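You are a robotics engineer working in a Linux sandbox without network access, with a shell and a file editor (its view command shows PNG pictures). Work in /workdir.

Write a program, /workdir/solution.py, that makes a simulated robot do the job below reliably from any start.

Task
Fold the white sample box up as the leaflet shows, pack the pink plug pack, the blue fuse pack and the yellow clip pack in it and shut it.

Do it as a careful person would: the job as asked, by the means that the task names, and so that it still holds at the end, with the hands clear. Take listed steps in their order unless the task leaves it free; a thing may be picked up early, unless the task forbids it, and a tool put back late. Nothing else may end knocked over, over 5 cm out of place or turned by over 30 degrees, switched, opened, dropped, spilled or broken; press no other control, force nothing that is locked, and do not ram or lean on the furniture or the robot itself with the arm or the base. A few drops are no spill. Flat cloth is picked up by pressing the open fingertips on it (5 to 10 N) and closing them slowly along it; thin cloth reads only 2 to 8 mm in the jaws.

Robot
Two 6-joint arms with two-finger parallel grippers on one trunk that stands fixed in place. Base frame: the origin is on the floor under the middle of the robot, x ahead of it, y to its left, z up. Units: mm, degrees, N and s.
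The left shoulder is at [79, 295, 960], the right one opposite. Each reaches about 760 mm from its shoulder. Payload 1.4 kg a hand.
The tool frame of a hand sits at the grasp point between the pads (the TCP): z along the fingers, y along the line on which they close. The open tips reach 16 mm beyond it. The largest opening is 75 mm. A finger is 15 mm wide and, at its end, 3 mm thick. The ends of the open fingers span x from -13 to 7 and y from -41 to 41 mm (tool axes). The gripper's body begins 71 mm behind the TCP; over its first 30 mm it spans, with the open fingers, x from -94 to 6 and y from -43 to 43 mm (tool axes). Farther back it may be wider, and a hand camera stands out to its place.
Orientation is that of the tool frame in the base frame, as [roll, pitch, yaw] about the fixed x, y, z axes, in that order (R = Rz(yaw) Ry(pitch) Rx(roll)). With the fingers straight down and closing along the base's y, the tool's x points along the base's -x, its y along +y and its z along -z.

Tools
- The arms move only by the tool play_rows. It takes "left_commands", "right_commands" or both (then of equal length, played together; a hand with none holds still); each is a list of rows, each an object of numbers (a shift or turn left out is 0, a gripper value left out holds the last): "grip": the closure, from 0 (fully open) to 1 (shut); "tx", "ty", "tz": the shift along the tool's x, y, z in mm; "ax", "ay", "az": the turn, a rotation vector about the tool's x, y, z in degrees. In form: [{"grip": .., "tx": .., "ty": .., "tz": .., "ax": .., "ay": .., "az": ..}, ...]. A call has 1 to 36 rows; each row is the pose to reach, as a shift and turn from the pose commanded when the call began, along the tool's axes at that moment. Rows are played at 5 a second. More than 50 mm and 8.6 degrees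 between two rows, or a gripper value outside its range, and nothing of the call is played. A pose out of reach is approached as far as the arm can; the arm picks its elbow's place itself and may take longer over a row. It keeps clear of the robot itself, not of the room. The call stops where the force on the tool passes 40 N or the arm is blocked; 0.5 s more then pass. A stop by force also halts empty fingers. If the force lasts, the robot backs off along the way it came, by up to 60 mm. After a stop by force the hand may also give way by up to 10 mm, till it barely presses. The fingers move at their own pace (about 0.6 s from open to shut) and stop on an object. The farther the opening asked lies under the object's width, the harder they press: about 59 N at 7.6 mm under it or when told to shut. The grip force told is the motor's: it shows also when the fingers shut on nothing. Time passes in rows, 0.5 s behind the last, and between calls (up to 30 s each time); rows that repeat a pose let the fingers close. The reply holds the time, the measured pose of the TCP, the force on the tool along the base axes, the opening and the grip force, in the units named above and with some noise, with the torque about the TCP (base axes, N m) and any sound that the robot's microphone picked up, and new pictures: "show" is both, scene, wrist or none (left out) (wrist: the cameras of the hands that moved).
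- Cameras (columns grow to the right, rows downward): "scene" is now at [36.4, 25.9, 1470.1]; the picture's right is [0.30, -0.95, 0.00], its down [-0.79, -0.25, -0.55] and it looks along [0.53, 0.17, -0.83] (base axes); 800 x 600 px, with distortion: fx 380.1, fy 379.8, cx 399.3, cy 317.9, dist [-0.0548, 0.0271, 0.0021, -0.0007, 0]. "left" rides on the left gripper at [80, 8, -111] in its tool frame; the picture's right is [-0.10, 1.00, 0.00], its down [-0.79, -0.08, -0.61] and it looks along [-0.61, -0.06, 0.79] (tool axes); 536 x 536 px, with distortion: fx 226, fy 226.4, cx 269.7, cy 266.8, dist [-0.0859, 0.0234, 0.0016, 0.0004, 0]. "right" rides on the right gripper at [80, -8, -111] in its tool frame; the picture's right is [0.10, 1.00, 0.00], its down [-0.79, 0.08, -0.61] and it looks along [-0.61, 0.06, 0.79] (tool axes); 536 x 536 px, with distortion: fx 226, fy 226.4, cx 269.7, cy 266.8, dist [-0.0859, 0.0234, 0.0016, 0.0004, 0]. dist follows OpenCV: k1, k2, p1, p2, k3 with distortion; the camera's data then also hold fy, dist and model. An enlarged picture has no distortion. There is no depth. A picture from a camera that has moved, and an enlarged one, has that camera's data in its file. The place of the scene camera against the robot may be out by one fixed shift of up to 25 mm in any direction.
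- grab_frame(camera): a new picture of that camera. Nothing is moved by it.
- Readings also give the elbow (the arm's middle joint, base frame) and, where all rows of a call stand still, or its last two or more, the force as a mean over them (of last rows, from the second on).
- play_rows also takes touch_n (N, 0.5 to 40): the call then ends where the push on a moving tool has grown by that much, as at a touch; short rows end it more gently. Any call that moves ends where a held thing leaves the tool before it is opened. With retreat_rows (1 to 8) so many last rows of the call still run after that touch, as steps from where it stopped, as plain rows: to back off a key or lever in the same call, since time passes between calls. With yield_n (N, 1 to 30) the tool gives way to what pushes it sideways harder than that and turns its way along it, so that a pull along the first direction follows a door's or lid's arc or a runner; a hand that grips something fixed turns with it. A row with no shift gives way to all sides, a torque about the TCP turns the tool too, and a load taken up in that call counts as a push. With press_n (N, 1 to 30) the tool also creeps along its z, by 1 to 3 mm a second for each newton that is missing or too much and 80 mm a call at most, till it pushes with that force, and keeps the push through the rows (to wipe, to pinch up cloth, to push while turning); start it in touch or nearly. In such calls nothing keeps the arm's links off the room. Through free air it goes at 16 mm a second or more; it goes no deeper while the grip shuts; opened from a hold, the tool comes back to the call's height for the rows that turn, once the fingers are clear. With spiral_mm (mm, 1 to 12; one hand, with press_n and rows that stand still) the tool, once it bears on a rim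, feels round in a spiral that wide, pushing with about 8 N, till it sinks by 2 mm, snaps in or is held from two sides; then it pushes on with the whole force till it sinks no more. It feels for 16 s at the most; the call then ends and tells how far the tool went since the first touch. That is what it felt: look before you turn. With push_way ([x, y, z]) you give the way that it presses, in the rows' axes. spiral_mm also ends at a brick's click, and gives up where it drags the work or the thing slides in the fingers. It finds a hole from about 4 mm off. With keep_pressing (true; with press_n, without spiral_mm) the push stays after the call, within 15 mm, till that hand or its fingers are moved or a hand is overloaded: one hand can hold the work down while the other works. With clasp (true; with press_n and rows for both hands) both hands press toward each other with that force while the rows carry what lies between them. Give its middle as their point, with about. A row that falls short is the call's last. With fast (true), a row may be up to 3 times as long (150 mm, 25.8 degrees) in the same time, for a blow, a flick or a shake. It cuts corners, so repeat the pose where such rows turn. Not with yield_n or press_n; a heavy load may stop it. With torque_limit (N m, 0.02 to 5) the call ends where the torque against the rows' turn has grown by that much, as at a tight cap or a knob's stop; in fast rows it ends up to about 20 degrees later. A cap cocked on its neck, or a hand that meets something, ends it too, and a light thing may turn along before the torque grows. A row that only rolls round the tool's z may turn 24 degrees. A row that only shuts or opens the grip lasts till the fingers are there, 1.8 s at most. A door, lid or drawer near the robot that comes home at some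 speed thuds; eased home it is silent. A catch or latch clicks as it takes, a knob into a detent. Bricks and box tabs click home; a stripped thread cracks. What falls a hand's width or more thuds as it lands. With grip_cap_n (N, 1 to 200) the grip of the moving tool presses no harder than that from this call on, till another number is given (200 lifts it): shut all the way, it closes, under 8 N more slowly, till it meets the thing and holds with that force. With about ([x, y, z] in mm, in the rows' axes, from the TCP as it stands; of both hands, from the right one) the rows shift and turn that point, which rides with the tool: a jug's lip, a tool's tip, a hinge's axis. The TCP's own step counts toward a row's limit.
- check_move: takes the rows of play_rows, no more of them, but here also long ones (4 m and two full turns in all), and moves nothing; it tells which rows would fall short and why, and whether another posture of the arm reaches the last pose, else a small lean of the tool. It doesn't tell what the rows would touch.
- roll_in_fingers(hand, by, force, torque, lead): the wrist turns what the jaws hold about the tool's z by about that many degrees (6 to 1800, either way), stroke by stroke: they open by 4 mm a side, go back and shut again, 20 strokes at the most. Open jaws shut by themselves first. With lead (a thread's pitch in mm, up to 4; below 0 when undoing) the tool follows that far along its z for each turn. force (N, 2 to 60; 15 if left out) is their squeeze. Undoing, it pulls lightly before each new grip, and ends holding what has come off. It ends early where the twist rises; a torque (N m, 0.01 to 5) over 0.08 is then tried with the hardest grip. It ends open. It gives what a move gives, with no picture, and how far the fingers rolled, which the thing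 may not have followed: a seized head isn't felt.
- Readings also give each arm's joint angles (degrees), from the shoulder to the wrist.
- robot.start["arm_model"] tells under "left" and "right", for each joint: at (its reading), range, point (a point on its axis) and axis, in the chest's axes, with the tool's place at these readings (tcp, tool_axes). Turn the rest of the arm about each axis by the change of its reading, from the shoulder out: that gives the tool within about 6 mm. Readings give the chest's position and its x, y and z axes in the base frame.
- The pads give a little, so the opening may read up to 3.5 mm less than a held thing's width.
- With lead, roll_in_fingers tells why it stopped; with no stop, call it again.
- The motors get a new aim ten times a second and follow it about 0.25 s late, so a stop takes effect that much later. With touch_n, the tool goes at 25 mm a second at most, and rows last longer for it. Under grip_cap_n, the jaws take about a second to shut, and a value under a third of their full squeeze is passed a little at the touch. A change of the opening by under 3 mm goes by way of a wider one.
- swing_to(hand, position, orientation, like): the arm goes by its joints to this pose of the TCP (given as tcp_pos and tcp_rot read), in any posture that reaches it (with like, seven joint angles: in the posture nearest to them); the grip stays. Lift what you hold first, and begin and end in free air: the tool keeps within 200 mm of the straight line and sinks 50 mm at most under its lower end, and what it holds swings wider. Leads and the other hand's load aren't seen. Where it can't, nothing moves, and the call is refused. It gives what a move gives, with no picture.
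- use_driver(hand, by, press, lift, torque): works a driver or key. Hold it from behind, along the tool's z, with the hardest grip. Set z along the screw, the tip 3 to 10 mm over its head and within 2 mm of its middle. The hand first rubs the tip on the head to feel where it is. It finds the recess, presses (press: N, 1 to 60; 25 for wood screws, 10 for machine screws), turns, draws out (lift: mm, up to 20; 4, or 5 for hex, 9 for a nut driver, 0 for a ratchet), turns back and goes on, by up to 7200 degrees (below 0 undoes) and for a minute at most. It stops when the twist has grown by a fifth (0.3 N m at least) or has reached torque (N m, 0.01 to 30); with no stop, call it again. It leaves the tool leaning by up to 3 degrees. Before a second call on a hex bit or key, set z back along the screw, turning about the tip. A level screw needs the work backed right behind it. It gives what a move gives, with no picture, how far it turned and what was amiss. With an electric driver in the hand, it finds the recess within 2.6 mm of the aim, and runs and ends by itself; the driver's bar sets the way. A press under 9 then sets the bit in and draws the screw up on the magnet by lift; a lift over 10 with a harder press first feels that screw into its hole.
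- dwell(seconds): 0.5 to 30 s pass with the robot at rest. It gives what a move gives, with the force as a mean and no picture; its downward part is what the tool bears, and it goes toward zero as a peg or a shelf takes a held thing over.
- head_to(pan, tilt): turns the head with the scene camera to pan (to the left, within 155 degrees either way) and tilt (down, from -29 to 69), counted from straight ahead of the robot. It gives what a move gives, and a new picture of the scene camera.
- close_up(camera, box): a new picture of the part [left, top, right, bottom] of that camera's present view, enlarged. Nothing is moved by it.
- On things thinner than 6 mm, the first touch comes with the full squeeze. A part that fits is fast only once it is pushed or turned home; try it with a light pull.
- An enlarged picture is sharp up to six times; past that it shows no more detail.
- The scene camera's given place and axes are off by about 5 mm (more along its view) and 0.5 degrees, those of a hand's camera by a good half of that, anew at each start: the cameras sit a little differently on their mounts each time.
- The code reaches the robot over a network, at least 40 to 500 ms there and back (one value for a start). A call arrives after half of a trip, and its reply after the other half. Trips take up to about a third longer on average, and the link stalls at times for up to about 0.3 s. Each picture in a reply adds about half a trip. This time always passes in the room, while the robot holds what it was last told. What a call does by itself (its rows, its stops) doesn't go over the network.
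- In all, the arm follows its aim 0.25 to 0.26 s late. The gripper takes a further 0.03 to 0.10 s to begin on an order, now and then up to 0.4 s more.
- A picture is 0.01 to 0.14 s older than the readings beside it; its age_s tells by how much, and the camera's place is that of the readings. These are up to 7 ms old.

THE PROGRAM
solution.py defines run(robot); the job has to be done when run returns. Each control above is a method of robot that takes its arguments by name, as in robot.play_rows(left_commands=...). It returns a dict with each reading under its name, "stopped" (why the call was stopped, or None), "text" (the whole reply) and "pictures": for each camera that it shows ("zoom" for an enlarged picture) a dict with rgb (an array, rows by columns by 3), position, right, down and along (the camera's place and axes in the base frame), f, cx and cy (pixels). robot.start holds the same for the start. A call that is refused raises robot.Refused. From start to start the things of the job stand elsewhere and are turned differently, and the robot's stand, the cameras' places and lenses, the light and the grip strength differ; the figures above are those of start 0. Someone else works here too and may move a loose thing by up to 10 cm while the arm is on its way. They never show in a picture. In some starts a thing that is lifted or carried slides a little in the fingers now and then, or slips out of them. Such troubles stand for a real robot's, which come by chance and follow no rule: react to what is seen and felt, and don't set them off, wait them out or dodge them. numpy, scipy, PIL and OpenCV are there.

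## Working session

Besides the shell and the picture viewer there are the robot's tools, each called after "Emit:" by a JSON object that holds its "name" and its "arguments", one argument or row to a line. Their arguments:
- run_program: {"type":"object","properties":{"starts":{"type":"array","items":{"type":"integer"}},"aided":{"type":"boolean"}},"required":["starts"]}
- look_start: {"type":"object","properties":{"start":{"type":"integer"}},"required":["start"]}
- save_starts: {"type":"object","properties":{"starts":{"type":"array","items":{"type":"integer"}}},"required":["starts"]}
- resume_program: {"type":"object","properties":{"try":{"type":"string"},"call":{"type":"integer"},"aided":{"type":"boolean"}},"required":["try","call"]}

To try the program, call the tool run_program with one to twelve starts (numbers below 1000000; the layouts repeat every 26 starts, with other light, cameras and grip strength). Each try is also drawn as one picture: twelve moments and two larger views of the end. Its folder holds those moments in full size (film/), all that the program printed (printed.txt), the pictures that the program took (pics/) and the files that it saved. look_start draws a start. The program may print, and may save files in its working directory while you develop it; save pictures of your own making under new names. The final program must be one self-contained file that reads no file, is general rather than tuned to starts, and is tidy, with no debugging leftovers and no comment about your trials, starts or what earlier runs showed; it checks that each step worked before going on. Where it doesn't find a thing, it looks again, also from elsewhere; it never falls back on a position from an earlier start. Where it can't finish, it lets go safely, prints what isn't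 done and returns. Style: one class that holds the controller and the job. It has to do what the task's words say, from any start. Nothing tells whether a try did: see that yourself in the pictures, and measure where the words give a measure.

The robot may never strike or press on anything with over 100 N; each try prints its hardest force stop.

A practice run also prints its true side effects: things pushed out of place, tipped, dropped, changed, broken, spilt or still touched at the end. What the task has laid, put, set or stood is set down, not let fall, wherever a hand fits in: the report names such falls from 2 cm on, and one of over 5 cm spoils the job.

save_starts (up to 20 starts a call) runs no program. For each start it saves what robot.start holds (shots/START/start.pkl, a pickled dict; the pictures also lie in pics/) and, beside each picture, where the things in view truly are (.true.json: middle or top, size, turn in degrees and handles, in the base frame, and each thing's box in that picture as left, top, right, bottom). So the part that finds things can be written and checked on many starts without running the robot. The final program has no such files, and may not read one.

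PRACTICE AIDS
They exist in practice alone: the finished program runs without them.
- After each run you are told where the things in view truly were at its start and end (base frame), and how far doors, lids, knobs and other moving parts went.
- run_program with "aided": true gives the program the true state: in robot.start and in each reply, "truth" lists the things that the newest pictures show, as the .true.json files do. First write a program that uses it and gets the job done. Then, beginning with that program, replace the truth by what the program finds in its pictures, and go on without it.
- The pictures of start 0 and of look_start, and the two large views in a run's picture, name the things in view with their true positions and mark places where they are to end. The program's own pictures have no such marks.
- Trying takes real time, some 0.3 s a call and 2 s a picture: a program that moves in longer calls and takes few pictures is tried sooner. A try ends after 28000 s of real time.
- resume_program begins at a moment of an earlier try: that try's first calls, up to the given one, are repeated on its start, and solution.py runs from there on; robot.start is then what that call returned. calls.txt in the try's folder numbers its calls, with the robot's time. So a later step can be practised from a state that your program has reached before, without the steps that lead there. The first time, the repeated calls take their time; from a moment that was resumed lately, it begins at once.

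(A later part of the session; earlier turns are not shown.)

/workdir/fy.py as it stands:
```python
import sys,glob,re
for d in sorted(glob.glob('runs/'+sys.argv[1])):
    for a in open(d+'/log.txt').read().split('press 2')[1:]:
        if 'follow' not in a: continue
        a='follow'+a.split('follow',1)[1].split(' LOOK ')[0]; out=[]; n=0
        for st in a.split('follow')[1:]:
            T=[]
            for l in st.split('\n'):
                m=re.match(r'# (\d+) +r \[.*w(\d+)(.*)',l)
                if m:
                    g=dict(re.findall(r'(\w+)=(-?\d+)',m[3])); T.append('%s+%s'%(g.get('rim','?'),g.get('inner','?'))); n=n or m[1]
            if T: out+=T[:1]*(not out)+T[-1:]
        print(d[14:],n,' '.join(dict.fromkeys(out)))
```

```bash
cd /workdir; cat src/70_lid*; cat src/60_packs*; cat src/80_job*; cat src/90_dev*
```

```text
    # ---------------------------------------------------------------- the lid

    def lid_rise(self):
        """By how many degrees the lid stands open."""
        return 180 - self.angle["back"] - self.angle["lid"]

    def clamp_front(self, front):
        self.begin(front, CLAMP, self.approach, grip_cap_n=40)
        if not 4 < self.reading["right_gripper_width"] < 15:
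            raise Astray("the box's front wall was missed")

    def raise_back(self):
        """Tip the box, get under its lid and raise the back wall by it; the wall sinks back about halfway.

        If the wall has caught under an ear, the lid has bent instead, and the wall itself is lifted.
        """
        front, back = self.straddle_way("lid", AT_FRONT), self.straddle_way("lid", AT_BACK)
        under, lift = (UNDER_BACK, LIFT_BACK) if self.angle["lid"] > 30 else (UNDER_LID, LIFT_LID)
        self.clamp_front(front)
        self.follow(front, TIP_BOX)
        self.angle["back"] += 14
        self.begin(back, under, self.travel)
        self.follow(front, HOLD_BOX)
        self.angle["back"] = 46
        self.follow(back, lift)
        self.follow(front, CLAMP[::-1])

    def turn_lid(self, front, back):
        """Turn the back wall and the lid over the box, till the flap is a little above the front wall."""
        if self.lid_rise() > 70:
            self.clamp_front(front)
            self.follow(front, HOLD_BOX)
            self.begin(back, TURN_LID[:-2], self.travel)
            self.follow(front, STOP_FRONT)
        else:
            self.begin(front, [TAKE_FLAP[0], STOP_FRONT[-1]], self.approach, grip_cap_n=40)
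            self.begin(back, TURN_LID[-5:-2], self.travel)
        self.angle.update(back=55, lid=35)
        if self.follow(back, TURN_LID[-2:]) > 8:
            raise Astray("a wing of the lid has caught on a side")

    def close_lid(self):
        """Turn the lid over, tuck its flap behind the front wall and press it flush; the sprung flap keeps it shut."""
        front, back = self.straddle_way("lid", AT_FRONT), self.straddle_way("lid", AT_BACK)
        if self.lid_rise() < 16:
            self.begin(front, PRESS_LID[-1:] + PRESS_LID[2:], self.approach)
        else:
            self.turn_lid(front, back)
            self.follow(front, TAKE_FLAP)
            self.follow(back, STOP_BACK)
            self.holder = "left"
            self.follow(front, [(out - 2 * min(self.setbacks, 2), *rest) for out, *rest in FOLD_FLAP] + PRESS_LID)
            self.follow(back, STOP_BACK[-3:0:-1])
            self.holder = None
        self.angle.update(back=87, lid=93, flap=87)

    def shut_box(self):
        self.repeat(self.raise_back, ["lid", "back"], lambda: self.angle["back"] > 30, 5, "the box's back wall would not rise")
        self.repeat(self.close_lid, ["lid", "back"], lambda: self.lid_rise() < 3 and self.clear > 0.15, 6,
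                    "the lid would not stay shut")
    # ---------------------------------------------------------------- the packs

    def patches(self, picture, mixes):
        """The outlines of the patches of a colour in a picture, drawn more and less strictly."""
        strength = (cv2.GaussianBlur(self.balanced(picture), (0, 0), 1.0) @ np.transpose(mixes)).min(2)
        for least in (0.07, 0.11, 0.18, 0.28):
            mask = cv2.morphologyEx((strength > least).astype(np.uint8), cv2.MORPH_CLOSE, np.ones((3, 3)))
            mask = cv2.morphologyEx(mask, cv2.MORPH_OPEN, np.ones((5, 5)))
            labels = cv2.connectedComponents(mask)[1]
            mask *= np.isin(labels, labels[strength > 0.22])
            yield from (cv2.convexHull(o)[:, 0] for o in cv2.findContours(mask, cv2.RETR_EXTERNAL, cv2.CHAIN_APPROX_SIMPLE)[0])

    def fit_pack(self, view, outline, size):
        """By how much a pack of some size misses an outline at best, and its place then.

        The pack's lower part may lie in deep shade, and it may reach on behind a wall of the box.
        """
        def at_height(pixels, z):
            rays = np.c_[pixels - (picture["cx"], picture["cy"]), np.full(len(pixels), picture["f"])] @ camera[:3, :3].T
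            return camera[:3, 3] + rays * (z - camera[2, 3]) / rays[:, 2:]

        picture, camera = view
        ways = turn("z", np.arange(0, 360, 10))[:, :2, 0].T
        middle = at_height((outline.min(0) + outline.max(0))[None] / 2, size[2] / 2)[0]
        height = size[2] / 2 + CARD * (outside(PANELS["floor"][3], apply(inv(self.box), middle)) < 0)
        scale = (middle - camera[:3, 3]) @ camera[:3, 2] / picture["f"]
        if not 600 < cv2.contourArea(outline) * scale * abs(scale) < 5000:
            return np.inf, None
        beyond = at_height(outline[(outline @ ways).argmax(0)] + 3 * ways.T / scale, height + size[2] / 2)
        eye, *beyond = apply(inv(self.box), [camera[:3, 3], *beyond])
        walled = self.shade(eye, beyond, {n: self.panel_pose(n) for n in PANELS}, 1.0) != BACKGROUND
        if walled.mean() > 0.8:
            return np.inf, None

        def misfit(guess):
            x, y, yaw, hidden = guess
            corners = np.maximum(CORNERS * size / 2, (-99, -99, min(abs(hidden), size[2]) - size[2] / 2))
            pixels = self.project(picture, camera, corners @ turn("z", yaw).T + (x, y, height))
            excess = ((pixels @ ways).max(0) - (outline @ ways).max(0)) * scale
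            return np.r_[np.where(walled & (excess > 0), 0.05, 1) * excess, 0.3 * hidden]

        fit = min((least_squares(misfit, [*middle[:2], yaw, 2], max_nfev=25) for yaw in (10, 70, 130)), key=lambda f: f.cost)
        return np.sqrt((fit.fun ** 2).mean()) + walled.mean(), pose([*fit.x[:2], height], turn("z", fit.x[2]))

    def spot_pack(self, view, name, within=np.inf, most_miss=2.4):
        """Find a pack in a view, lying flat or on edge within some way of its last place; False if it isn't there."""
        (length, width, depth), mixes = PACKS[name]
        last, fits = self.packs.get(name, [pose()])[0], []
        for outline in self.patches(view[0], mixes):
            for doubt, size in ((0, (length, width, depth)), (0.7, (length, depth, width))):
                miss, place = self.fit_pack(view, outline, np.array(size))
                doubt += miss < np.inf and 0.02 * max(-place[1, 3] - CROWDED_BEYOND - 15, 0)
                doubt += miss < np.inf and name in self.packs and 0.02 * max(outside(self.ground, place[:3, 3]) - 40, 0)
                if miss + doubt < most_miss and norm((place - last)[:2, 3]) < within:
                    around = pose(rotation=turn("z", 180 * (place[:3, 0] @ last[:3, 0] < 0)))
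                    fits.append((miss + doubt, place @ around, np.array(size)))
        if fits:
            self.packs[name] = min(fits, key=lambda f: f[0])[1:]
        return bool(fits)

    def find_packs(self, names):
        """Look for some packs where they were last or before the box, then all around it, then from elsewhere."""
        around = [(x, y, 0) for x in (-230, 230) for y in (-450, 260)]
        likely = np.vstack([apply(self.packs[n][0], CORNERS * (50, 50, 10)) if n in self.packs else
                            [(x, y, 0) for x in (-200, 200) for y in (-380, -120)] for n in names])
        for most_miss in (2.4, 4.5):
            for points, camera in ((likely, "scene"), (around, "scene"), (likely, "left"), (around, "left")):
                if names:
                    view = self.enlarge(points, camera)
                    names = [n for n in names if not self.spot_pack(view, n, most_miss=most_miss)]
            names = [n for n in names if n not in self.set_down]
        if names:
            raise Stuck("the %s was not found" % names[0])

    def stowed(self, name):
        place, size = self.packs[name]
        return outside(STOWAGE, apply(inv(self.box) @ place, CORNERS * size / 2)).max() < 0

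    def grasp_room(self, hand, name, tools, width):
        """How much room a hand has around a pack, at some poses and over them."""
        bulk = self.bulk(hand, tools, width + 12)
        others = self.pack_gap(bulk[0], [n for n in PACKS if n != name]) - bulk[1]
        _, y, z = np.moveaxis(apply(self.box, bulk[0]), -1, 0)
        crowd = np.max([y + CROWDED_BEYOND, z - CROWD_HEIGHT, 48 - norm(bulk[0][..., :2] - tools[:, None, :2, 3], axis=-1)], 0)
        return np.min([self.hand_room(hand, tools, width), self.hand_room(hand, pose([0, 0, 55]) @ tools, width),
                       (crowd - bulk[1]).min(-1) + 4, 2 * others.min(-1) + 4, 2 * self.card_gap(bulk, self.raised())], 0)

    def plan_carry(self, name, start, goals):
        """The best way to bring a pack from a place to one of some others: its merit, hand, grasp, width and goal."""
        size = self.packs[name][1]
        spin, lean, tilt = (a.ravel() for a in np.meshgrid((0, 180, 90, 270), range(-24, 43, 6), (0, -7, 7)))
        rotations, widths = turn("z", spin) @ turn("x", tilt) @ turn("y", -lean) @ DOWN, np.where(spin % 180, size[0], size[1])
        lowest = (rotations[:, 2] @ [(7, -6), (0, 0), (7, 7)]).min(1)
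        grasps = placed(np.outer(4 - size[2] / 2 - lowest + 0.4 * abs(tilt), (0, 0, 1)), rotations, (-2, 0, TIP - 7))
        costs = 0.08 * abs(lean) + 0.5 * abs(tilt) + 0.3 * (widths - size[1])
        plans, goals = [], np.concatenate([goals, goals @ pose(rotation=turn("z", 180))])
        for hand in HANDS:
            picks = self.grasp_room(hand, name, start @ grasps, size[1])
            picks[spin % 180 > 0] = self.grasp_room(hand, name, start @ grasps[spin % 180 > 0], size[0])
            for k in np.argsort(costs - np.minimum(picks, 14)):
                if not plans or min(picks[k], 14) - costs[k] > plans[-1][0]:
                    merits = np.minimum(self.grasp_room(hand, name, goals @ grasps[k], widths[k]), min(picks[k], 14)) - costs[k]
                    if not plans or merits.max() > plans[-1][0]:
                        plans.append((merits.max(), hand, grasps[k], widths[k], goals[merits.argmax()]))
        return plans[-1]

    def berth(self, name, mirror):
        x, y, yaw = BERTHS[name]
        return pose([x * mirror[0], y * mirror[1], CARD + self.packs[name][1][2] / 2], turn("z", yaw))[None]

    def stowing_trouble(self, mirror):
        """How hard it would be to bring the packs to their berths, mirrored so."""
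        packs, trouble = dict(self.packs), 0
        for name in PACKS:
            merit, *_, goal = self.plan_carry(name, inv(self.box) @ packs[name][0], self.berth(name, mirror))
            self.packs[name], trouble = (self.box @ goal, packs[name][1]), trouble + np.exp(-merit / 6)
        self.packs = packs
        return trouble

    def plan_stow(self, name, mirror):
        """The way to carry a pack to its berth or, if no hand can, to a free spot before the box."""
        (place, size), berth = self.packs[name], self.berth(name, mirror)
        start, others = inv(self.box) @ place, [n for n in PACKS if n != name]
        plans = [self.plan_carry(name, start, berth)]
        for x, y, yaw in product((-70, 0, 70), (-125, -160), range(0, 180, 30)) if plans[0][0] < -7 else ():
            spot = pose([x, y, size[2] / 2], turn("z", yaw))
            if outside(self.ground, apply(self.box, spot[:3, 3])) < -15 and self.pack_gap(spot[:3, 3], others) > 42:
                merit, *plan = self.plan_carry(name, start, spot[None])
                plans.append((min(merit, self.plan_carry(name, spot, berth)[0]) - 3, *plan))
        return max(plans, key=lambda p: p[0])[1:]

    def take_pack(self, name, hand, grasp, width):
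        """Look at a pack from close by, and grip it."""
        def tool(back):
            return inv(self.box) @ self.packs[name][0] @ grasp @ pose([0, 0, -back])

        size = self.packs[name][1]
        self.travel(hand, tool(55), FULL_OPENING, 4)
        if not (self.spot_pack(self.hand_view(hand), name, 20) or self.setbacks) or any(size != self.packs[name][1]):
            raise Astray("the %s is not where it was" % name)
        inside = outside(PANELS["floor"][3], tool(0)[:3, 3]) < 0
        self.push(hand, [tool(55), tool(24)], 15.0, min(width + (11 if inside else 18), FULL_OPENING))
        self.settle(hand, 1.5)
        self.set_down.discard(name)
        self.push(hand, [tool(0)], 8.0)
        self.push(hand, [], opening=0, rest=5, grip_cap_n=25)
        if not -6 < self.reading[hand + "_gripper_width"] - width < 4:
            raise Astray("the %s was missed" % name)

    @staticmethod
    def lifted(places):
        """Places of a pack as it is carried: low over the table, and just over the box's walls."""
        heights = np.interp(outside(PANELS["floor"][3], places[..., :3, 3]), (55, 85), (56, 28))
        return pose(np.multiply.outer(heights, (0, 0, 1))) @ places

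    def convey(self, hand, grasp, start, goal):
        """Carry a pack from one place to above another, turning it the way that the wrist allows."""
        shares, yaw = np.linspace(0, 1, 13), to_step(inv(start) @ goal)[5]
        middles = start[:3, 3] + np.outer(shares, (goal - start)[:3, 3])
        ways = [self.lifted(pose(middles, turn("z", shares * a) @ start[:3, :3])) @ grasp
                for a in (yaw, yaw - np.copysign(360, yaw))]
        self.push(hand, max(ways, key=lambda w: self.reach_room(hand, w).min()), 20.0)

    def put_down(self, hand, grasp, width, goal):
        """Lower a pack till it bears, and let go of it."""
        for place in (self.lifted(goal), pose([0, 0, 24]) @ goal):
            self.push(hand, [place @ grasp], 12.0)
            self.settle(hand, 2)
        self.push(hand, [pose([0, 0, 6]) @ goal @ grasp, self.pushing(hand, goal @ grasp, [0, 0, -2])], 7.0)
        if self.reading[hand + "_gripper_width"] < width - 8:
            raise Astray("a pack has slipped out of the hand")
        tool = inv(self.box) @ self.where(hand)
        self.push(hand, [tool], rest=1)
        self.push(hand, [tool] * 4 + [pose([0, 0, 55]) @ tool], 14.0, min(width + 9, FULL_OPENING))

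    def carry(self, name, hand, grasp, width, goal):
        """Bring a pack to a goal; if the box isn't where it was by then, bring it back."""
        self.take_pack(name, hand, grasp, width)
        start = inv(self.box) @ self.packs[name][0]
        try:
            self.convey(hand, grasp, start, goal)
            shift, score = self.fit_box(self.hand_view(hand), 6, spans=(4, 3, 2, 1.5))
            if score < 0.35 and not self.setbacks:
                self.convey(hand, grasp, goal, start)
                goal = start
            elif score > 0.5 and apart(goal, shift @ goal) > 4:
                self.box = self.box @ shift
            self.put_down(hand, grasp, width, goal)
        except (Astray, self.robot.Refused):
            if self.reading[hand + "_gripper_width"] > self.opening[hand] + 8:
                self.move(hand, [pose([0, 0, 4 - self.tip(hand)[2]]) @ inv(self.box) @ self.where(hand)], 8.0)
            raise
        self.packs[name] = self.box @ goal, self.packs[name][1]
        self.set_down.add(name)

    def stow(self, name, mirror):
        def done():
            self.find_packs([n for n in PACKS if n == name or not self.stowed(n)])
            return name in self.set_down and self.stowed(name)

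        self.repeat(lambda: self.carry(name, *self.plan_stow(name, mirror)), [], done, 6, None)
        if not self.stowed(name):
            raise Stuck("the %s could not be packed" % name)

    def pack_box(self):
        self.make_room("lid")
        self.find_packs(list(PACKS))
        mirror = min(product((1, -1), repeat=2), key=self.stowing_trouble)
        for name in PACKS:
            self.stow(name, mirror)

    # ---------------------------------------------------------------- the job

    def get_ready(self):
        for hand in HANDS:
            self.swing(hand, PARKED[hand])
        self.find_blank()
        self.find_leaflet()
        self.find_packs(list(PACKS))
        self.survey_table()
        for hand in HANDS:
            self.repeat(lambda: self.calibrate(hand), [], lambda: self.calibrated(hand), 3,
                        "the %s hand's camera did not see the box" % hand)

    def fold_sides(self):
        self.bend("near side", 144, 12, 74)
        self.bend("far side", 144, 12, 74, "far front ear", "front")

    def fold_ears(self):
        for ear in EAR_SWEEPS:
            self.fold_ear(ear, "far front ear", "front")
        for side in ("far side", "near side"):
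            self.right_side(side)

    def fold_lid_edges(self):
        self.bend("near wing", 166, 8, 91, "flap", "far wing", "lid")
        self.bend("far wing", 166, 8, 91, "flap", "lid")
        self.bend("flap", 104, 2, 50, "lid")

    def run(self):
        steps = [("finding the box and the packs", self.get_ready), ("folding the sides up", self.fold_sides),
                 ("folding the ears in", self.fold_ears), ("locking the front wall", self.fold_front),
                 ("folding the lid's wings and flap", self.fold_lid_edges), ("packing", self.pack_box),
                 ("shutting the box", self.shut_box)]
        while steps:
            try:
                steps[0][1]()
            except (Stuck, self.robot.Refused) as why:
                self.clear_hands()
                print("Stopped: %s. Not done: %s." % (why, ", ".join(name for name, _ in steps)))
                return
            steps.pop(0)
        print("The box is folded, packed and shut.")
import pickle, base64, time
np.set_printoptions(precision=1,suppress=True,linewidth=200)
TN={'':'floor','front wall':'front','wall top':'rim','inner wall':'inner','back wall':'back','lid':'lid','lid flap':'flap'}
for a,b in (('left','near'),('right','far')):
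    TN.update({a+' side':b+' side',a+' front ear':b+' front ear',a+' back ear':b+' back ear',a+' lid wing':b+' wing'})
def short(n): return ''.join(w[0] for w in n.split()).upper() if ' ' in n else n
class Spy:
    def __init__(s,r,n=0): s.r=r; s.n=n; s.start=r.start; s.Refused=r.Refused; s.truth={}; s.fresh={}; s.log=open('log.txt','w'); s.calls=[]
    def __getattr__(s,k):
        f=getattr(s.r,k)
        def g(**kw):
            s.n+=1
            r=f(**kw)
            for t in r.get('truth') or []:
                n=t['name']
                if n.startswith('white sample box') and n[17:] in TN: n=TN[n[17:]]
                s.truth[n]=t
            if r.get('truth'): s.fresh={TN.get(t['name'][17:]):t for t in r['truth'] if t['name'].startswith('white sample box')}
            odd=[l for l in r['text'].split('\n') if not l.startswith(('left_','right_','clock','chest','head')) and 'joints allow' not in l and 'stops so far' not in l and 'an f, cx' not in l]
            print(s.n,k,r.get('clock'),[ (np.array(r[h+'_wrist_force']).tolist(),r[h+'_gripper_width']) for h in HANDS if h+'_wrist_force' in r],odd,r.get('stopped') or '',file=s.log,flush=True)
            for c,p in (r.get('pictures') or {}).items(): p['call']=s.n
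            return r
        return g
class Dev(BoxJob):
    verbose=False; cheat=False; t0=time.time(); c0=time.process_time()
    shown=['front','rim','inner','near front ear','far front ear','near side','far side']
    def __init__(s,robot,state=None):
        s.aided=robot.start.get('truth') is not None
        if state:
            s.__dict__.update(pickle.loads(base64.b64decode(state))); s.robot=Spy(robot,s.ncall); s.reading=s.saved_reading
            if 'scene' in s.__dict__: s.lens={**OLD_LENS,'scene':s.__dict__.pop('scene')}
            for k,v in dict(set_down=set(),clicks=0,stops=0,presses_home=0,rim_turned=False,setbacks=0,unsure=set(),holder=None,leaflet=pose([170,0,0]),packs={}).items(): s.__dict__.setdefault(k,v)
            for c,p in s.lens.items(): p['rgb']=np.zeros((600,800,3) if c=='scene' else (536,536,3),np.uint8)
            s.aided=True
        else: super().__init__(Spy(robot))
    def state(s):
        d={k:v for k,v in s.__dict__.items() if k not in('robot','reading','verbose','cheat','shown','views') and not callable(v)}
        d['saved_reading']={k:v for k,v in s.reading.items() if k not in('pictures','truth','text','arm_model')}; d['ncall']=s.robot.n
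        d['lens']={c:{k:v for k,v in p.items() if k!='rgb' and isinstance(k,str)} for c,p in s.lens.items()}
        return d
    def keep(s):
        with open('states.pkl','ab') as f: pickle.dump((s.robot.n,pickle.dumps(s.state())),f)
    def move(s,*a,**k):
        r=super().move(*a,**k); s.keep()
        if s.verbose: s.trace(a[0])
        return r
    def say(s,*a): print('#',*a,file=s.robot.log,flush=True)
    def trace(s,h):
        if DRY: return
        f={}
        if s.aided and s.verbose>1: s.robot.grab_frame(camera=h); f=s.robot.fresh
        s.say(s.robot.n,'   ',h[0],s.tip(h),'F',s.force(h).round(),'w%.0f'%s.reading[h+'_gripper_width'],' '.join(f"{short(n)}={f[n]['now']:.0f}" for n in s.shown if n in f),'tilt %s'%f['floor']['tilt'] if f.get('floor',{}).get('tilt',0)>1 else '')
    def true_box(s):
        f=s.robot.fresh; ang={**s.angle,**{n:t['now'] for n,t in f.items() if n and 'now' in t}}
        names=[n for n in f if n and 'centre' in f[n] and 'wing' not in n and n!='inner']
        if len(names)<3: return None
        mid=lambda n:(np.min(PANELS[n][3],0)+np.max(PANELS[n][3],0))/2
        a=np.array([apply(s.panel_pose(n,ang),[*mid(n),1.5]) for n in names])[:,:2]; b=np.array([f[n]['centre'] for n in names])[:,:2]
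        za=(a-a.mean(0))@[1,1j]; zb=(b-b.mean(0))@[1,1j]; yaw=np.degrees(np.angle((zb*za.conj()).sum())); R=turn('z',yaw)
        return pose([*(b.mean(0)-R[:2,:2]@a.mean(0)),750],R)
    def spot_box(s,camera,*a):
        r=super().spot_box(camera,*a); s.views.append((camera,(r[2][0].get('call'),r[2][1],inv(s.box0)@s.box@r[1],round(float(r[0]),2)))); return r
    def read_angles(s,views,*panels):
        if DRY:
            n=panels[0]
            s.clicks+=2*(s.angle['front']>80)
            if len(panels)==1 or ' ear' in n: s.angle[n]=min({'rim':10,'flap':58}.get(n,90),s.angle[n]+(45 if ' ear' not in n else 90))
        else: super().read_angles(views,*panels)
    clear=0
    def look(s,*panels):
        s.verbose=False; s.clear_hands(); s.views=[]; s.box0=s.box; before=pickle.dumps(s.state()); T={}; note=''
        try: super().look(*panels)
        finally:
            if s.aided and not DRY and panels:
                for c in ('scene','left','right'):
                    s.robot.grab_frame(camera=c); T.update({n:t['now'] for n,t in s.robot.fresh.items() if n and 'now' in t})
                    if all(n in T for n in panels+('inner',)*('rim' in panels)): break
                if 'rim' in T and 'inner' in T: note='(%.0f+%.0f)'%(T['rim'],T['inner'])*('rim' in panels); T['rim']=(T['rim']+T['inner'])/2
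                else: T.pop('rim',0)
                T.pop('inner',0)
            with open('looks.pkl','ab') as f: pickle.dump(dict(n=s.robot.n,state=before,panels=panels,views=s.views,truth=T,got=dict(s.angle)),f)
        s.say(s.robot.n,'LOOK t%.0f/%.0f/%.0f'%(s.reading['clock'],time.time()-s.t0,time.process_time()-s.c0),*[v and v[3] for _,v in s.views],'c%.2f'%s.clear*bool(panels),to_step(s.box)[[0,1,5]],' '.join(f'{short(n)}={a:.0f}'+(f'/{T[n]:.0f}' if n in T else '') for n,a in s.angle.items() if n in panels or abs(a-T.get(n,a))>6),note)
        for n in panels:
            if abs(s.angle[n]-T.get(n,s.angle[n]))>9: s.say("  MISREAD",n)
        s.keep()
    def fit_box(s,view,reach,*a,**k):
        s.score=1
        if DRY: return pose(),1
        r=super().fit_box(view,reach,*a,**k); s.score=r[1]
        if view[0].get('on hand'): s.say(s.robot.n,'  glance %.2f'%r[1],to_step(r[0])[[0,1,5]])
        return r
    def fit_arm(s,h):
        r=super().fit_arm(h); n=len(s.sightings[h])
        if n>4: s.say(s.robot.n,'  cal',h,n,len(s.tip_rays[h]),s.joint_error[h],'res',r[:6*n].reshape(-1,6).std(0),'sag',s.sag[h])
        return r
    def calibrated(s,h): return h in s.sighted_at if DRY else super().calibrated(h)
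    def find_blank(s):
        if DRY: s.table=pose([458.36,42.52,750],turn('z',-4.73)); s.arm_base={h:inv(s.table) for h in HANDS}; s.scene_base=inv(s.table)
        else: super().find_blank()
        s.say('began',int(s.t0-BUILT),'table',to_step(s.table)[[0,1,2,5]])
    def spot_pack(s,view,name,within=np.inf,most_miss=2.4):
        if DRY and name in s.packs: return True
        r=super().spot_pack(view,name,within,most_miss)
        s.say(s.robot.n,'  pack',name[:4],within if within<99 else '',r and (to_step(inv(s.box)@s.packs[name][0])[[0,1,5]],s.packs[name][1])); return r
    def slide_box(s,shift): s.say('  slide',to_step(shift)[[0,1,5]]); super().slide_box(shift)
    def plan_pinch(s,*a):
        top,way=super().plan_pinch(*a); s.say('  pinch',a[0],top,way and (way[0],way[1][:2,3],way[2:]),'inset %.0f'%a[1]); return top,way
    def straddle_way(s,*a):
        w=super().straddle_way(*a); s.say('  way',*a,w[3]); return w
    def attempt(s,act,panels):
        if LIMIT*60<time.time()-BUILT<4*3600: raise Stuck('wall clock limit')
        def told():
            try: act()
            except (Astray,s.robot.Refused) as e: s.say(s.robot.n,'  ASTRAY',type(e).__name__,str(e)[:200]); raise
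        super().attempt(told,panels)
    def follow(s,way,rows,**k):
        s.say('  follow',way[0],np.array(rows[-1][:6])); s.verbose=2
        if DRY and tuple(rows[-1])==CLAMP[-1]: s.robot.r.block=8
        try: return super().follow(way,rows,**k)
        finally: s.verbose=False
    def push_over(s,way):
        try: super().push_over(way)
        except Astray:
            if not DRY: raise
    def press_ears(s,ears,*a):
        s.say('  press',len(ears)); s.verbose=2*(len(ears)>1)
        try: super().press_ears(ears,*a)
        finally: s.verbose=False
    def carry(s,name,hand,grasp,width,goal):
        s.say('  carry',name,hand,width,'lean %.0f'%np.degrees(np.arccos(-grasp[2,2])),to_step(goal)[[0,1,5]]); s.verbose=1
        if DRY: s.robot.r.block=width
        super().carry(name,hand,grasp,width,goal)
        if DRY: s.robot.r.block=0
    def fit_angles(s,*a):
        if not DRY: super().fit_angles(*a)
    def fold_front(s):
        try: super().fold_front()
        except Stuck as e: s.say('FRONT FAILED',e); print('FRONT FAILED'); raise
    def stow(s,*a):
        try: super().stow(*a)
        except Stuck as e: s.say('PACK FAILED',e); print('PACK FAILED')
    def bend(s,n,*a):
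        try: super().bend(n,*a)
        except Stuck as e:
            if 'side' in n or 'rim' in n: raise
            s.say('BEND FAILED',e); print('BEND FAILED',n)
    def shut_box(s):
        s.shown=['back','lid','flap','near wing','far wing']; super().shut_box()
    def clearness(s,*a): return 1 if DRY else super().clearness(*a)
    def snap(s,tag,c=(0,40,0),r=170):
        p,_=s.enlarge(apply(s.box,np.array(c)+np.array([[r*.7,0,0],[-r*.7,0,0],[0,r,0],[0,-r,0]])))
        cv2.imwrite(f'snap_{s.robot.n:03d}_{tag}.jpg',p['rgb'][...,::-1])
DRY=False
OLD_LENS={'left': {'f': 226.0, 'cx': 269.7, 'cy': 266.8, 'fy': 226.4, 'dist': np.array([-0.0859,  0.0234,  0.0016,  0.0004,  0.    ])}, 'right': {'f': 226.0, 'cx': 269.7, 'cy': 266.8, 'fy': 226.4, 'dist': np.array([-0.0859,  0.0234,  0.0016,  0.0004,  0.    ])}}
```

```bash
cd /workdir; cat tf; cat po.py; python3 po.py '078_*' 24 | head -120
```

```text
#!/bin/bash
# front trace: tf RUN from to
./tr $1 $2 $3 | grep -v 'glance\|way ' | sed 's/front=/f/; s/rim=/r/; s/inner=/i/; s/NFE=/E/; s/FFE=//; s/NS=/S/; s/FS=//; s/play_rows.*\[.\(stopped\|heard\)/\1/; s/follow \(.\).*\[/== \1 [/; s/ F \[/[/; s/stopped in row//' | cut -c1-${4:-76} | paste - - | expand -t 80 | sed 's/   */ | /'
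import sys,glob,re,numpy as np
for d in sorted(glob.glob('runs/'+sys.argv[1])):
    L=open(d+'/log.txt').read()
    if 'press 2' not in L: continue
    tilt=float(re.findall(r'way front.* (-?\d+)\n',L.split('press 2')[0])[-1])
    a=[a for a in L.split('press 2')[1:] if 'follow' in a][0]; out=[]; E=[]
    for st in a.split('follow right')[2:]:
        row=np.array(st.split(']')[0].strip(' [').split(),float)
        if row[2]!=-22 or row[3]!=float(sys.argv[2]): break
        m=re.search(r'# (\d+) +r \[ *(\S+) +(\S+) +(\S+) *\] F \[ *(\S+) +(\S+) +(\S+) *\] w(\d+)(.*)',st); g=dict(re.findall(r'(\w+)=(-?\d+)',m[9]))
        if 'rim' not in g or 'inner' not in g: continue
        r,i=float(g['rim']),float(g['inner']); h=row[3]/2
        o=-61.5-float(m[3])-h*.927-2.8; u=float(m[4])+h*.375+1.1-6.5*np.sin(np.radians(abs(tilt)))-44.6
        th=np.radians(r+i); p=np.array([o,u])-6.7*np.array([-np.sin(np.radians(r)),np.cos(np.radians(r))])
        s=p@[-np.sin(th),np.cos(th)]; n=p@[np.cos(th),np.sin(th)]-1.5
        out.append('%.0fN@%.0f:%.0f+%.0f s%.0f n%.0f'%(np.hypot(*row[4:6]),np.degrees(np.arctan2(row[5],row[4])),r,i,s,n))
    print(d[14:],'t%d'%tilt,' | '.join(out[:1]+out[-4:]))
104 t8 4N@22:8+21 s12 n-2 | 10N@46:21+33 s13 n-3 | 12N@52:38+33 s13 n-3 | 12N@70:68+33 s13 n-2 | 12N@79:72+36 s12 n-4
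105 t28 4N@22:24+8 s12 n-3 | 8N@62:66+13 s13 n-2 | 8N@75:70+14 s12 n-2 | 10N@77:80+16 s12 n-1 | 12N@79:99+17 s14 n-2
106 t12 6N@12:7+19 s15 n-5 | 10N@54:48+29 s16 n-2 | 10N@75:70+30 s14 n-0 | 10N@77:73+31 s13 n-0 | 12N@79:97+31 s14 n2
107 t28 4N@22:11+13 s11 n-5 | 10N@71:55+19 s11 n-5 | 10N@77:70+19 s11 n-4 | 12N@79:81+21 s12 n-3 | 13N@80:98+21 s13 n-2
108 t32 4N@23:10+16 s11 n-4 | 10N@54:39+24 s10 n-5 | 10N@72:67+24 s10 n-4 | 10N@77:70+24 s10 n-4 | 12N@79:87+24 s10 n-3
110 t12 4N@19:11+20 s11 n-1 | 10N@59:43+28 s11 n-3 | 10N@71:66+28 s10 n-3 | 10N@77:70+31 s10 n-3 | 12N@79:73+32 s10 n-4
111 t8 4N@20:9+19 s11 n-3 | 10N@62:42+29 s12 n-4 | 11N@72:66+29 s11 n-2 | 12N@79:70+29 s11 n-3 | 13N@80:88+31 s12 n-2
112 t8 4N@19:9+20 s12 n-2 | 10N@50:31+30 s13 n-2 | 11N@57:52+30 s13 n-1 | 11N@75:70+30 s11 n-1 | 12N@79:85+32 s11 n-1
113 t20 4N@21:16+5 s11 n-5 | 8N@56:30+10 s9 n-8 | 10N@64:68+10 s12 n-6 | 10N@77:77+10 s11 n-5 | 12N@79:98+10 s13 n-3
114 t8 4N@23:7+20 s11 n-3 | 10N@45:24+31 s13 n-4 | 12N@56:41+31 s12 n-3 | 12N@71:69+31 s12 n-2 | 12N@79:96+30 s12 n-0
115 t28 4N@23:12+18 s12 n-3 | 9N@49:35+27 s13 n-3 | 8N@63:46+27 s11 n-3 | 10N@72:70+28 s11 n-2 | 10N@77:88+23 s20 n3
83 t32 4N@0:6+30 s25 n-3 | 12N@79:15+68 s22 n-6 | 13N@80:15+68 s22 n-5 | 14N@81:15+69 s21 n-5 | 16N@82:15+69 s21 n-5
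```

```bash
cd /workdir; python3 fy.py '078_*'; python3 fy.py '077_*'; diff <(sed -n '/^STAND_WALL/,/^FORK =/p' src_ctx15/00_head.py) <(sed -n '/^STAND_WALL/,/^FORK =/p' src/00_head.py); sed -n '/def push_over/,/def roll_front/p' src_ctx15/50_front.py; grep -n 'press 2\|ASTRAY' runs/078_start106/log.txt runs/078_start107/log.txt runs/078_start115/log.txt
```

```text
104 310 3+16 6+19 8+21 12+25 15+29 16+31 21+33 38+33 68+33 72+36 72+35 96+56 70+108 81+99 81+98 88+91
105 326 14+5 16+5 24+8 29+9 34+11 43+12 66+13 70+14 80+16 99+17 98+15 96+60 70+108 73+108 76+103
106 368 1+14 2+15 7+19 11+25 13+26 19+29 48+29 70+30 73+31 97+31 98+28 97+33
106 442 57+17 73+30 85+79 70+108
106 503 54+59 68+74 77+89 76+103 84+97 83+96 90+89
107 268 6+10 11+13 12+14 16+16 22+20 38+20 55+19 70+19 81+21 98+21 96+60 70+105 71+109 70+108
107 376 53+60 69+76 73+94
107 436 53+60 69+79 77+90 72+100
107 505 53+60 69+78 73+92
107 565 52+60 69+78 72+98 70+108 70+109
107 654 53+60 68+78 74+92 70+104 75+105 76+103
108 266 5+13 6+13 10+16 11+17 13+18 16+21 18+23 39+24 67+24 70+24 87+24 98+28 96+58 70+108 74+106 77+102
110 283 4+16 7+16 11+20 14+23 16+26 19+28 34+28 43+28 66+28 70+31 73+32 74+30 97+57 72+91 70+104 75+104
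111 278 4+16 5+16 9+19 12+22 15+25 18+28 31+29 42+29 66+29 70+29 88+31 90+22 96+55 78+101 86+94 85+94 90+89
112 273 4+16 5+16 9+20 14+26 16+28 23+30 31+30 52+30 70+30 85+32 89+28 97+56 70+105 84+96 83+96 91+88
113 320 10+4 12+4 16+5 18+6 22+7 24+8 30+10 68+10 77+10 98+10 98+12 97+60 79+100 84+97 83+96
114 300 2+16 4+17 7+20 10+23 12+26 14+29 24+31 41+31 69+31 96+30 97+27 97+59 70+108 82+98 82+97 82+96
115 295 6+15 7+15 12+18 14+20 17+23 20+26 35+27 46+27 70+28 88+23
115 337 46+15 71+27 94+64 70+108 71+109
115 424 54+60 66+76 77+102 78+101 82+98 82+97 86+93
83 271 1+23 3+24 6+30 8+38 11+45 14+52 15+67 15+68 15+69 15+72 19+127 41+120 60+119 33+74
83 371 33+74 44+100 48+116 46+114 61+119
83 459 33+74 40+104 48+115 46+114 60+120
83 543 33+74 45+99 49+116 46+116 60+120
83 637 33+74 44+99 48+116 45+114 61+119 34+75
83 733 34+75 40+104 48+116 46+115 60+119 33+74
83 821 33+74 46+99 46+117
83 885 34+76 46+99 49+115 47+113 61+119 33+74
30 289 4+22 6+24 9+28 12+35 16+42 22+45 37+45 73+48 90+67 70+109 81+99 81+98
60 280 4+16 6+18 10+24 13+28 16+33 22+35 32+36 48+36 73+35 97+59 78+101 81+100 81+98 82+97
78 305 2+15 6+19 8+22 12+27 15+32 23+35 42+35 73+35 74+35 96+60 70+108 82+99 81+98
79 343 18+1 21+2 27+4 33+6 42+9 59+10 70+11 73+15 76+17 96+60 70+105 80+100 80+98 81+98
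80 343 3+21 5+25 7+28 10+32 12+38 16+45 28+47 65+46 71+46 96+55
80 409 56+28 71+40 97+61 70+109 80+100 80+99 88+92
81 278 8+9 10+10 15+14 18+16 23+20 34+21 58+21 71+24 74+24 93+61 81+98 84+96 84+95 85+94
83 266 1+25 4+31 6+33 8+39 12+48 14+53 16+61 16+102 14+128 20+126 41+120 60+119 32+75
83 368 32+75 43+101 48+116 45+114 60+119
83 458 32+75 42+101 46+117 44+114 61+119
83 554 32+75 43+101 46+116 60+120
83 642 32+75 43+100 48+117 45+115 60+120
83 734 32+75 43+102 48+116 44+116 61+119
83 815 32+75 42+109 46+118 44+114 61+119
83 913 32+75 43+100 46+116 47+114 60+120 33+76
84 386 16+3 20+4 24+5 30+7 34+9 44+11 56+11 69+14 73+14 96+61 77+102 83+97 83+96
85 381 5+13 7+14 11+18 14+22 18+26 26+28 44+28 69+28 72+29 97+55 78+100 80+100 80+99 88+91
87 308 16+2 18+2 28+6 34+8 40+11 65+11 71+15 75+17 94+59 70+108 74+106 76+103
89 308 3+25 6+31 8+32 11+40 14+48 16+53 27+58 47+62 65+61 78+76 67+96 80+101 79+100
90 292 4+21 5+24 9+29 12+36 16+42 21+46 46+48 68+47 69+48 96+60 70+108 81+100 80+99 81+98
1,4c1,4
< STAND_WALL = [(72, 51, -35, 0, 0, 0, LOOSELY, 0), (45, 51, -35, 0, 0, 0, 3, 0), (31, 58, -34, 10, 1, 0, 8, 0),
<               (15, 63.5, -29, 20, 1.5, 0, 8, 0), (-1, 65, -24, 29, 2.5, 0.5, 5, 0)]
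< AT_RIM, RIM_LEVER = (2.8, 43.5, -22, 29, 0, 0, LOOSELY, 0), 21.0
< KEEP_OVER = [by_outer_tip(6, 39, -20, 29, 1.5, 7.5, LOOSELY, 1)]
---
> STAND_WALL = [(70, 44.5, -35, 0, 0, 0, LOOSELY, 0), (42, 44.5, -35, 0, 0, 0, 3, 0), (29.5, 51, -34, 10, 1, 0, 8, 0),
>               (15.5, 56.5, -29, 18, 1.5, 0, 8, 0), (1.5, 58.5, -24, 24, 2.5, 0.5, 5, 0)]
> AT_RIM, RIM_LEVER, RIM_PUSH = (2.8, 43.5, -22, 24, 0, 0, LOOSELY, 0), 15.0, 16.0
> KEEP_OVER = [by_outer_tip(6, 39, -20, 24, 2.3, 9, LOOSELY, 1)]
    def push_over(self, way):
        """Turn the standing wall's end over, pushing a little harder whenever it does not give.

        The push keeps square to the lever from the rim's crease, as a steeper one would slide off or bend the inner
        crease instead. On too short a lever it is flatter, so that the fingertip slides up.
        """
        pivot, force, last = apply(self.straddling(way, [AT_RIM])[0][0], (0, 0, TIP)), 4.0, 0.0
        for _ in range(18):
            out, _, up = (self.tip("right") - pivot) @ way[1][:3, :3]
            lean, short = np.arctan2(-out, up), max(RIM_LEVER - np.hypot(out, up), 0)
            if lean > np.radians(85):
                self.rim_turned = True
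                return self.follow(way, KEEP_OVER)
            force, last = min(force + 1.3 * (lean < last + 0.2), 17), lean
            slope = np.clip(lean + 0.07 - 0.06 * short, 0, 1.27)
            self.follow(way, [np.add(AT_RIM, (-RIM_LEVER * np.sin(lean), RIM_LEVER * np.cos(lean), 0, 0,
                                              force * np.cos(slope), force * np.sin(slope), 0, 0))])
        raise Astray("the front wall's end would not turn over")

    def roll_front(self):
runs/078_start106/log.txt:387:# 304   ASTRAY Astray the right hand was stopped
runs/078_start106/log.txt:473:#   press 2
runs/078_start106/log.txt:569:# 417   ASTRAY Astray the arms were stopped
runs/078_start106/log.txt:588:#   press 2
runs/078_start106/log.txt:661:# 479   ASTRAY Astray the arms were stopped
runs/078_start106/log.txt:678:#   press 2
runs/078_start106/log.txt:952:# 664   ASTRAY Astray the pink plug pack is not where it was
runs/078_start107/log.txt:263:# 202   ASTRAY Astray the right hand was stopped
runs/078_start107/log.txt:352:#   press 2
runs/078_start107/log.txt:523:#   press 2
runs/078_start107/log.txt:598:# 415   ASTRAY Astray something was in the right hand's way
runs/078_start107/log.txt:614:#   press 2
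runs/078_start107/log.txt:701:# 483   ASTRAY Astray the arms were stopped
runs/078_start107/log.txt:718:#   press 2
runs/078_start107/log.txt:795:# 546   ASTRAY Astray something was in the right hand's way
runs/078_start107/log.txt:812:#   press 2
runs/078_start107/log.txt:944:#   press 2
runs/078_start107/log.txt:1999:# 1293   ASTRAY Astray a wing of the lid has caught on a side
runs/078_start107/log.txt:2109:# 1363   ASTRAY Astray something was in the left hand's way
runs/078_start107/log.txt:2215:# 1430   ASTRAY Astray a wing of the lid has caught on a side
runs/078_start107/log.txt:2271:# 1463   ASTRAY Astray a wing of the lid has caught on a side
runs/078_start115/log.txt:61:# 46   ASTRAY Astray the left hand was stopped
runs/078_start115/log.txt:383:#   press 2
runs/078_start115/log.txt:438:# 317   ASTRAY Astray the arms were stopped
runs/078_start115/log.txt:452:#   press 2
runs/078_start115/log.txt:583:#   press 2
runs/078_start115/log.txt:939:# 632   ASTRAY Astray the blue fuse pack is not where it was
```

```bash
cd /workdir; ./tf 078_start106 384 417 100; echo; ./tf 078_start106 455 479 100; echo; ./tf 078_start115 305 317 110
```

```text
384 r [4.7 -54.4 47.9][-2 -4 8] w24 f91 r48 i29 E90 90 S92 89 | == r [-11.4 48.5 -22 24 2.6 9.6]
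386 r [5.3 -54.9 41.4][2 -1 10] w24 f90 r70 i30 E90 90 S92 89 | == r [-12.2 44.2 -22 24 2.2 9.8]
388 r [5.1 -55.7 40.3][1 -2 11] w24 f90 r73 i31 E90 90 S92 89 | == r [-12.2 43.4 -22 24 2.2 11.3]
390 r [4.2 -55.2 33.5][-0 -0 11] w24 f90 r97 i31 E90 90 S92 90 | == r [-16.6 47.2 -20 24 2.3 9 ]
392 r [2.3 -50.2 31.3][-0 1 4] w24 f90 r98 i28 E90 90 S92 90 | == r [-24.7 6 0 28.2 1 4 ]
397 r [2.3 -47.2 43.1][-0 -2 -1] w24 f91 r79 i19 E90 90 S89 89 | 399 r [-0.3 -51.3 30.7][1 -0 6] w26 f88 r97 i29 E90 90 S90 90 
400 | 3 (right hand): the held thing left the tool; the commanded pose is now the meas                                                                           401 r [0.1 -50.2 31.6][-3 -0 5] w25 f87 r97 i26 E90 89 S90 90 
402 | 2 (right hand): the held thing left the tool; the commanded pose is now the meas                                                                           403 l [7.1 11.4 6.9][0 -0 -0] w0 f87 r96 i25 E89 89 S90 90 
405 l [5.6 15.9 2.7][2 1 17] w0 f87 r97 i28 E90 89 S90 90 | 406  6 (right hand): the held thing left the tool; the commanded pose is now the measur
407 r [1.9 -49.7 32.9][-1 1 9] w22 f88 r97 i31 E90 90 S90 90 | 409 l [5.3 16.9 1.5][3 -1 15] w0 f88 r97 i31 E89 89 S90 90 
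410 | 7 (right hand): the held thing left the tool; the commanded pose is now the measu                                                                          411 r [2.7 -48.6 32.7][-2 1 9] w22 f88 r97 i32 E89 89 S90 90 
413 l [8.3 16.4 2.3][1 -0 16] w0 f88 r97 i31 E89 89 S90 90 | 414  7 (right hand): the held thing left the tool; the commanded pose is now the measur
415 r [3.2 -47.6 32.6][1 2 9] w22 f88 r97 i33 E89 89 S90 90 | 416  9 (left hand): the arm was blocked; the commanded pose is now the measured one'
417 l [13.6 10.9 7.4][1 -0 -1] w0 f88 r97 i32 E89 89 S90 90 | 417 ASTRAY Astray the arms were stopped

456 r [6.6 -49.5 42.4][-3 -3 8] w22 f90 r73 i30 E90 90 S92 92 | == r [-16.5 6 0 20 1 4 ]
461 r [6.6 -46.8 42.8][-1 -4 -0] w22 f91 r82 i22 E91 91 S89 89 | 462  12 (right hand): the held thing left the tool; the commanded pose is now the measu
463 r [6.9 -50.6 34 ][-0 -3 8] w21 f88 r95 i45 E90 90 S90 90 | 464  1 (right hand): the held thing left the tool; the commanded pose is now the measu
465 l [8.6 13.4 7.7][1 0 -1] w0 f88 r95 i44 E89 89 S90 90 | 467 l [5.7 19.1 2.4][-1 1 17] w0 f88 r96 i44 E89 89 S90 90 
471 r [5.1 -48.7 29.3][1 -2 7] w18 f91 r97 i52 E90 90 S90 90 | 473 r [2.9 -51.3 11.1][0 0 5] w20 f88 r85 i79 E90 90 S89 89 
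475 r [4.5 -53.1 9.6][-1 2 6] w20 f88 r85 i79 E90 90 S89 89 | == r [-13 22 0 18 0 0]
476 | 5 (right hand): the held thing left the tool; the commanded pose is now the meas                                                                           477 r [3.3 -55.1 11.2][-3 -2 1] w17 f90 r70 i108 E90 90 S88 88 
478 | 9 (left hand): the arm was blocked (hand on something outside); the commanded po                                                                           479 l [11.9 11.6 9.4][1 -1 -0] w0 f90 r70 i108 E90 90 S88 88 
479 ASTRAY Astray the arms were stopped | 

305 r [4.3 -66 57.5][-1 -5 3] w24 f91 r14 i20 E90 90 S92 91 | == r [-5.7 55.8 -22 24 4.3 3.4]
307 r [4.3 -64.4 57.2][2 -2 5] w24 f91 r17 i23 E90 90 S92 92 | == r [-6.6 55.2 -22 24 5.1 4.8]
309 r [3.5 -63 55.8][0 -5 7] w24 f91 r20 i26 E90 90 S92 92 | == r [-7.8 54.1 -22 24 5.6 6.4]
311 r [3.3 -59.6 52 ][-0 -5 6] w24 f91 r35 i27 E90 90 S92 92 | == r [-10.2 51.1 -22 24 3.8 7.6]
313 r [3.8 -59.3 49 ][-1 -3 9] w24 f91 r46 i27 E90 90 S92 92 | == r [-11.1 49.1 -22 24 3.1 9.5]
315 r [3.8 -58.2 42.6][1 -2 11] w24 f90 r70 i28 E90 90 S92 92 | == r [-12.2 44 -22 24 2.2 9.8]
316 | 1 (right hand): the arm was blocked (hand on something outside); the commanded                                                                             317 r [7.7 -49 39.1][-1 -0 3] w24 f89 r88 i23 E90 90 S89 89 
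317 ASTRAY Astray the arms were stopped | 
```

```bash
cd /workdir; cat src/30_hold.py; sed -n '/def attempt/,$p' src/25_look.py; sed -n '/def press_ears/,/def fold_ear/p' src/45_ears.py
```

```text
    # ---------------------------------------------------------------- holding the box down

    @staticmethod
    def merged(*bulks):
        """One set of balls out of several, each of which may hold many poses."""
        return (np.vstack([c.reshape(-1, 3) for c, _ in bulks]),
                np.concatenate([np.broadcast_to(r, c.shape[:-1]).ravel() for c, r in bulks]))

    def raised(self, angles=None):
        """The panels that do not lie flat."""
        return [n for n in PANELS if self.panel_pose(n, angles)[2, 2] < 0.99]

    def plan_hold(self, hand, spots, force, work, stages):
        """The best pose in which shut fingers press on one of some spots, and how much room it has.

        It keeps clear of the balls that the working hand sweeps, and of the panels at each of some stages.
        """
        spot, way, lean, spin = (a.ravel() for a in np.meshgrid(
            range(len(spots)), np.arange(0, 360, 15), np.arange(10, 59, 8), np.arange(0, 360, 30)))
        rotations = turn("z", way) @ turn("y", lean) @ turn("z", spin) @ DOWN
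        corners = np.c_[np.clip(-40 * rotations[:, 2, :2], (-6, -2.7), (7, 2.7)), np.full(len(spot), TIP)]
        tools = placed(np.array([[*s, CARD] for s in spots])[spot], rotations, corners)
        aims = self.pushing(hand, tools, [0, 0, -force])
        room = np.minimum(self.reach_room(hand, tools), self.reach_room(hand, aims) + 12)
        cost = 0.12 * lean + 1.0 * spot + self.whims(len(spot))
        best = (-np.inf, -np.inf, None)
        for k in np.argsort(cost - np.minimum(room, 25)):
            if min(room[k], 25) - cost[k] <= best[0]:
                break
            bulk = self.bulk(hand, tools[k], 0)
            least = min(25, room[k], self.world_gap(bulk) + 5, self.gap(bulk, work) - 12)
            if least - cost[k] > best[0]:
                least = min(least, self.gap(self.bulk(hand, aims[k], 0), work) - 10,
                            *(self.card_gap(bulk, self.raised(s), s) + 15 for s in stages if self.raised(s)))
            if least - cost[k] > best[0]:
                best = (least - cost[k], least, tools[k])
        return best[1:]

    def hold_for(self, strokes, spots, force, stages, go):
        """Choose one of some strokes, and press the box down with the other hand, clear of it.

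        A stroke is its merit, its hand, and that hand's poses, aims and openings.
        """
        best, tried = (-np.inf, None, None), []
        for stroke in strokes:
            merit, hand, tools, aims, openings = stroke[:5]
            if merit <= best[0] or len(tried) == 8:
                break
            if any(h == hand and norm(to_step(inv(t) @ tools[0])[3:]) < 35 for h, t in tried):
                continue
            tried.append((hand, tools[0]))
            some = np.linspace(0, len(tools) - 1, 5).round().astype(int)
            work = self.merged(*[self.bulk(hand, np.array([tools[k], aims[k], pose([0, 0, 45]) @ tools[k]]), openings[k])
                                 for k in some])
            room, hold = self.plan_hold(other(hand), spots, force, work, stages)
            if room > 5 and merit + min(room - 18, 0) > best[0]:
                best = (merit + min(room - 18, 0), stroke[1:], hold)
        _, stroke, hold = best
        if stroke is None:
            raise Astray("there is no room for both hands at the box")
        holder = other(stroke[0])
        go(holder, pose([0, 0, 14]) @ hold, 0)
        self.move(holder, [pose([0, 0, -4]) @ hold, self.pushing(holder, hold, [0, 0, -force])], 10.0)
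        self.holder = holder
        return stroke

    def let_up(self, hand):
        """Take the load off the holding hand and lift it a little."""
        tool, self.holder = inv(self.box) @ self.where(hand), None
        self.move(hand, [tool, pose([0, 0, 18]) @ tool], 14.0)

    def attempt(self, act, panels):
        """Act as far as it goes, and look at some panels."""
        try:
            act()
        except (Astray, self.robot.Refused) as why:
            print("Broke an attempt off:", why)
        self.look(*panels)

    def repeat(self, act, panels, done, tries, failure):
        """Make attempts till a step is done."""
        setbacks = 0
        for _ in range(tries):
            if done():
                return
            self.setbacks, before = setbacks, dict(self.angle)
            self.attempt(act, panels)
            setbacks += not panels or self.angle[panels[0]] < before[panels[0]] + 6
        if failure and not done():
            raise Stuck(failure)

    def whims(self, count):
        """Numbers to add to the merits of some plans, so that another plan is chosen after a setback."""
        return np.random.default_rng(self.setbacks).uniform(0, min(5 * self.setbacks, 25), count)

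    def press_ears(self, ears, force):
        """Hold one or both sides upright by their back ears, and keep the ears from swinging out meanwhile."""
        (above, *tools), openings = self.ear_press(ears)
        self.approach("left", above, openings[0])
        forces = np.outer([0, 0.6, 0.65, 0.7, 0.75, 0.8, 0.9, 1], [0, -0.12 * force, -force])
        self.push("left", self.pushing("left", np.array(tools), forces, FINGER_BACK), 8.0, openings[1:])
        self.holder = "left"

    def right_side(self, side):
        """Press a side upright that has sagged while its ears were folded."""
        def act():
            self.press_ears([side.replace("side", "back ear")], 8)
            self.wait(4)

        self.repeat(act, [side], lambda: self.angle[side] >= 75, 2, None)
```

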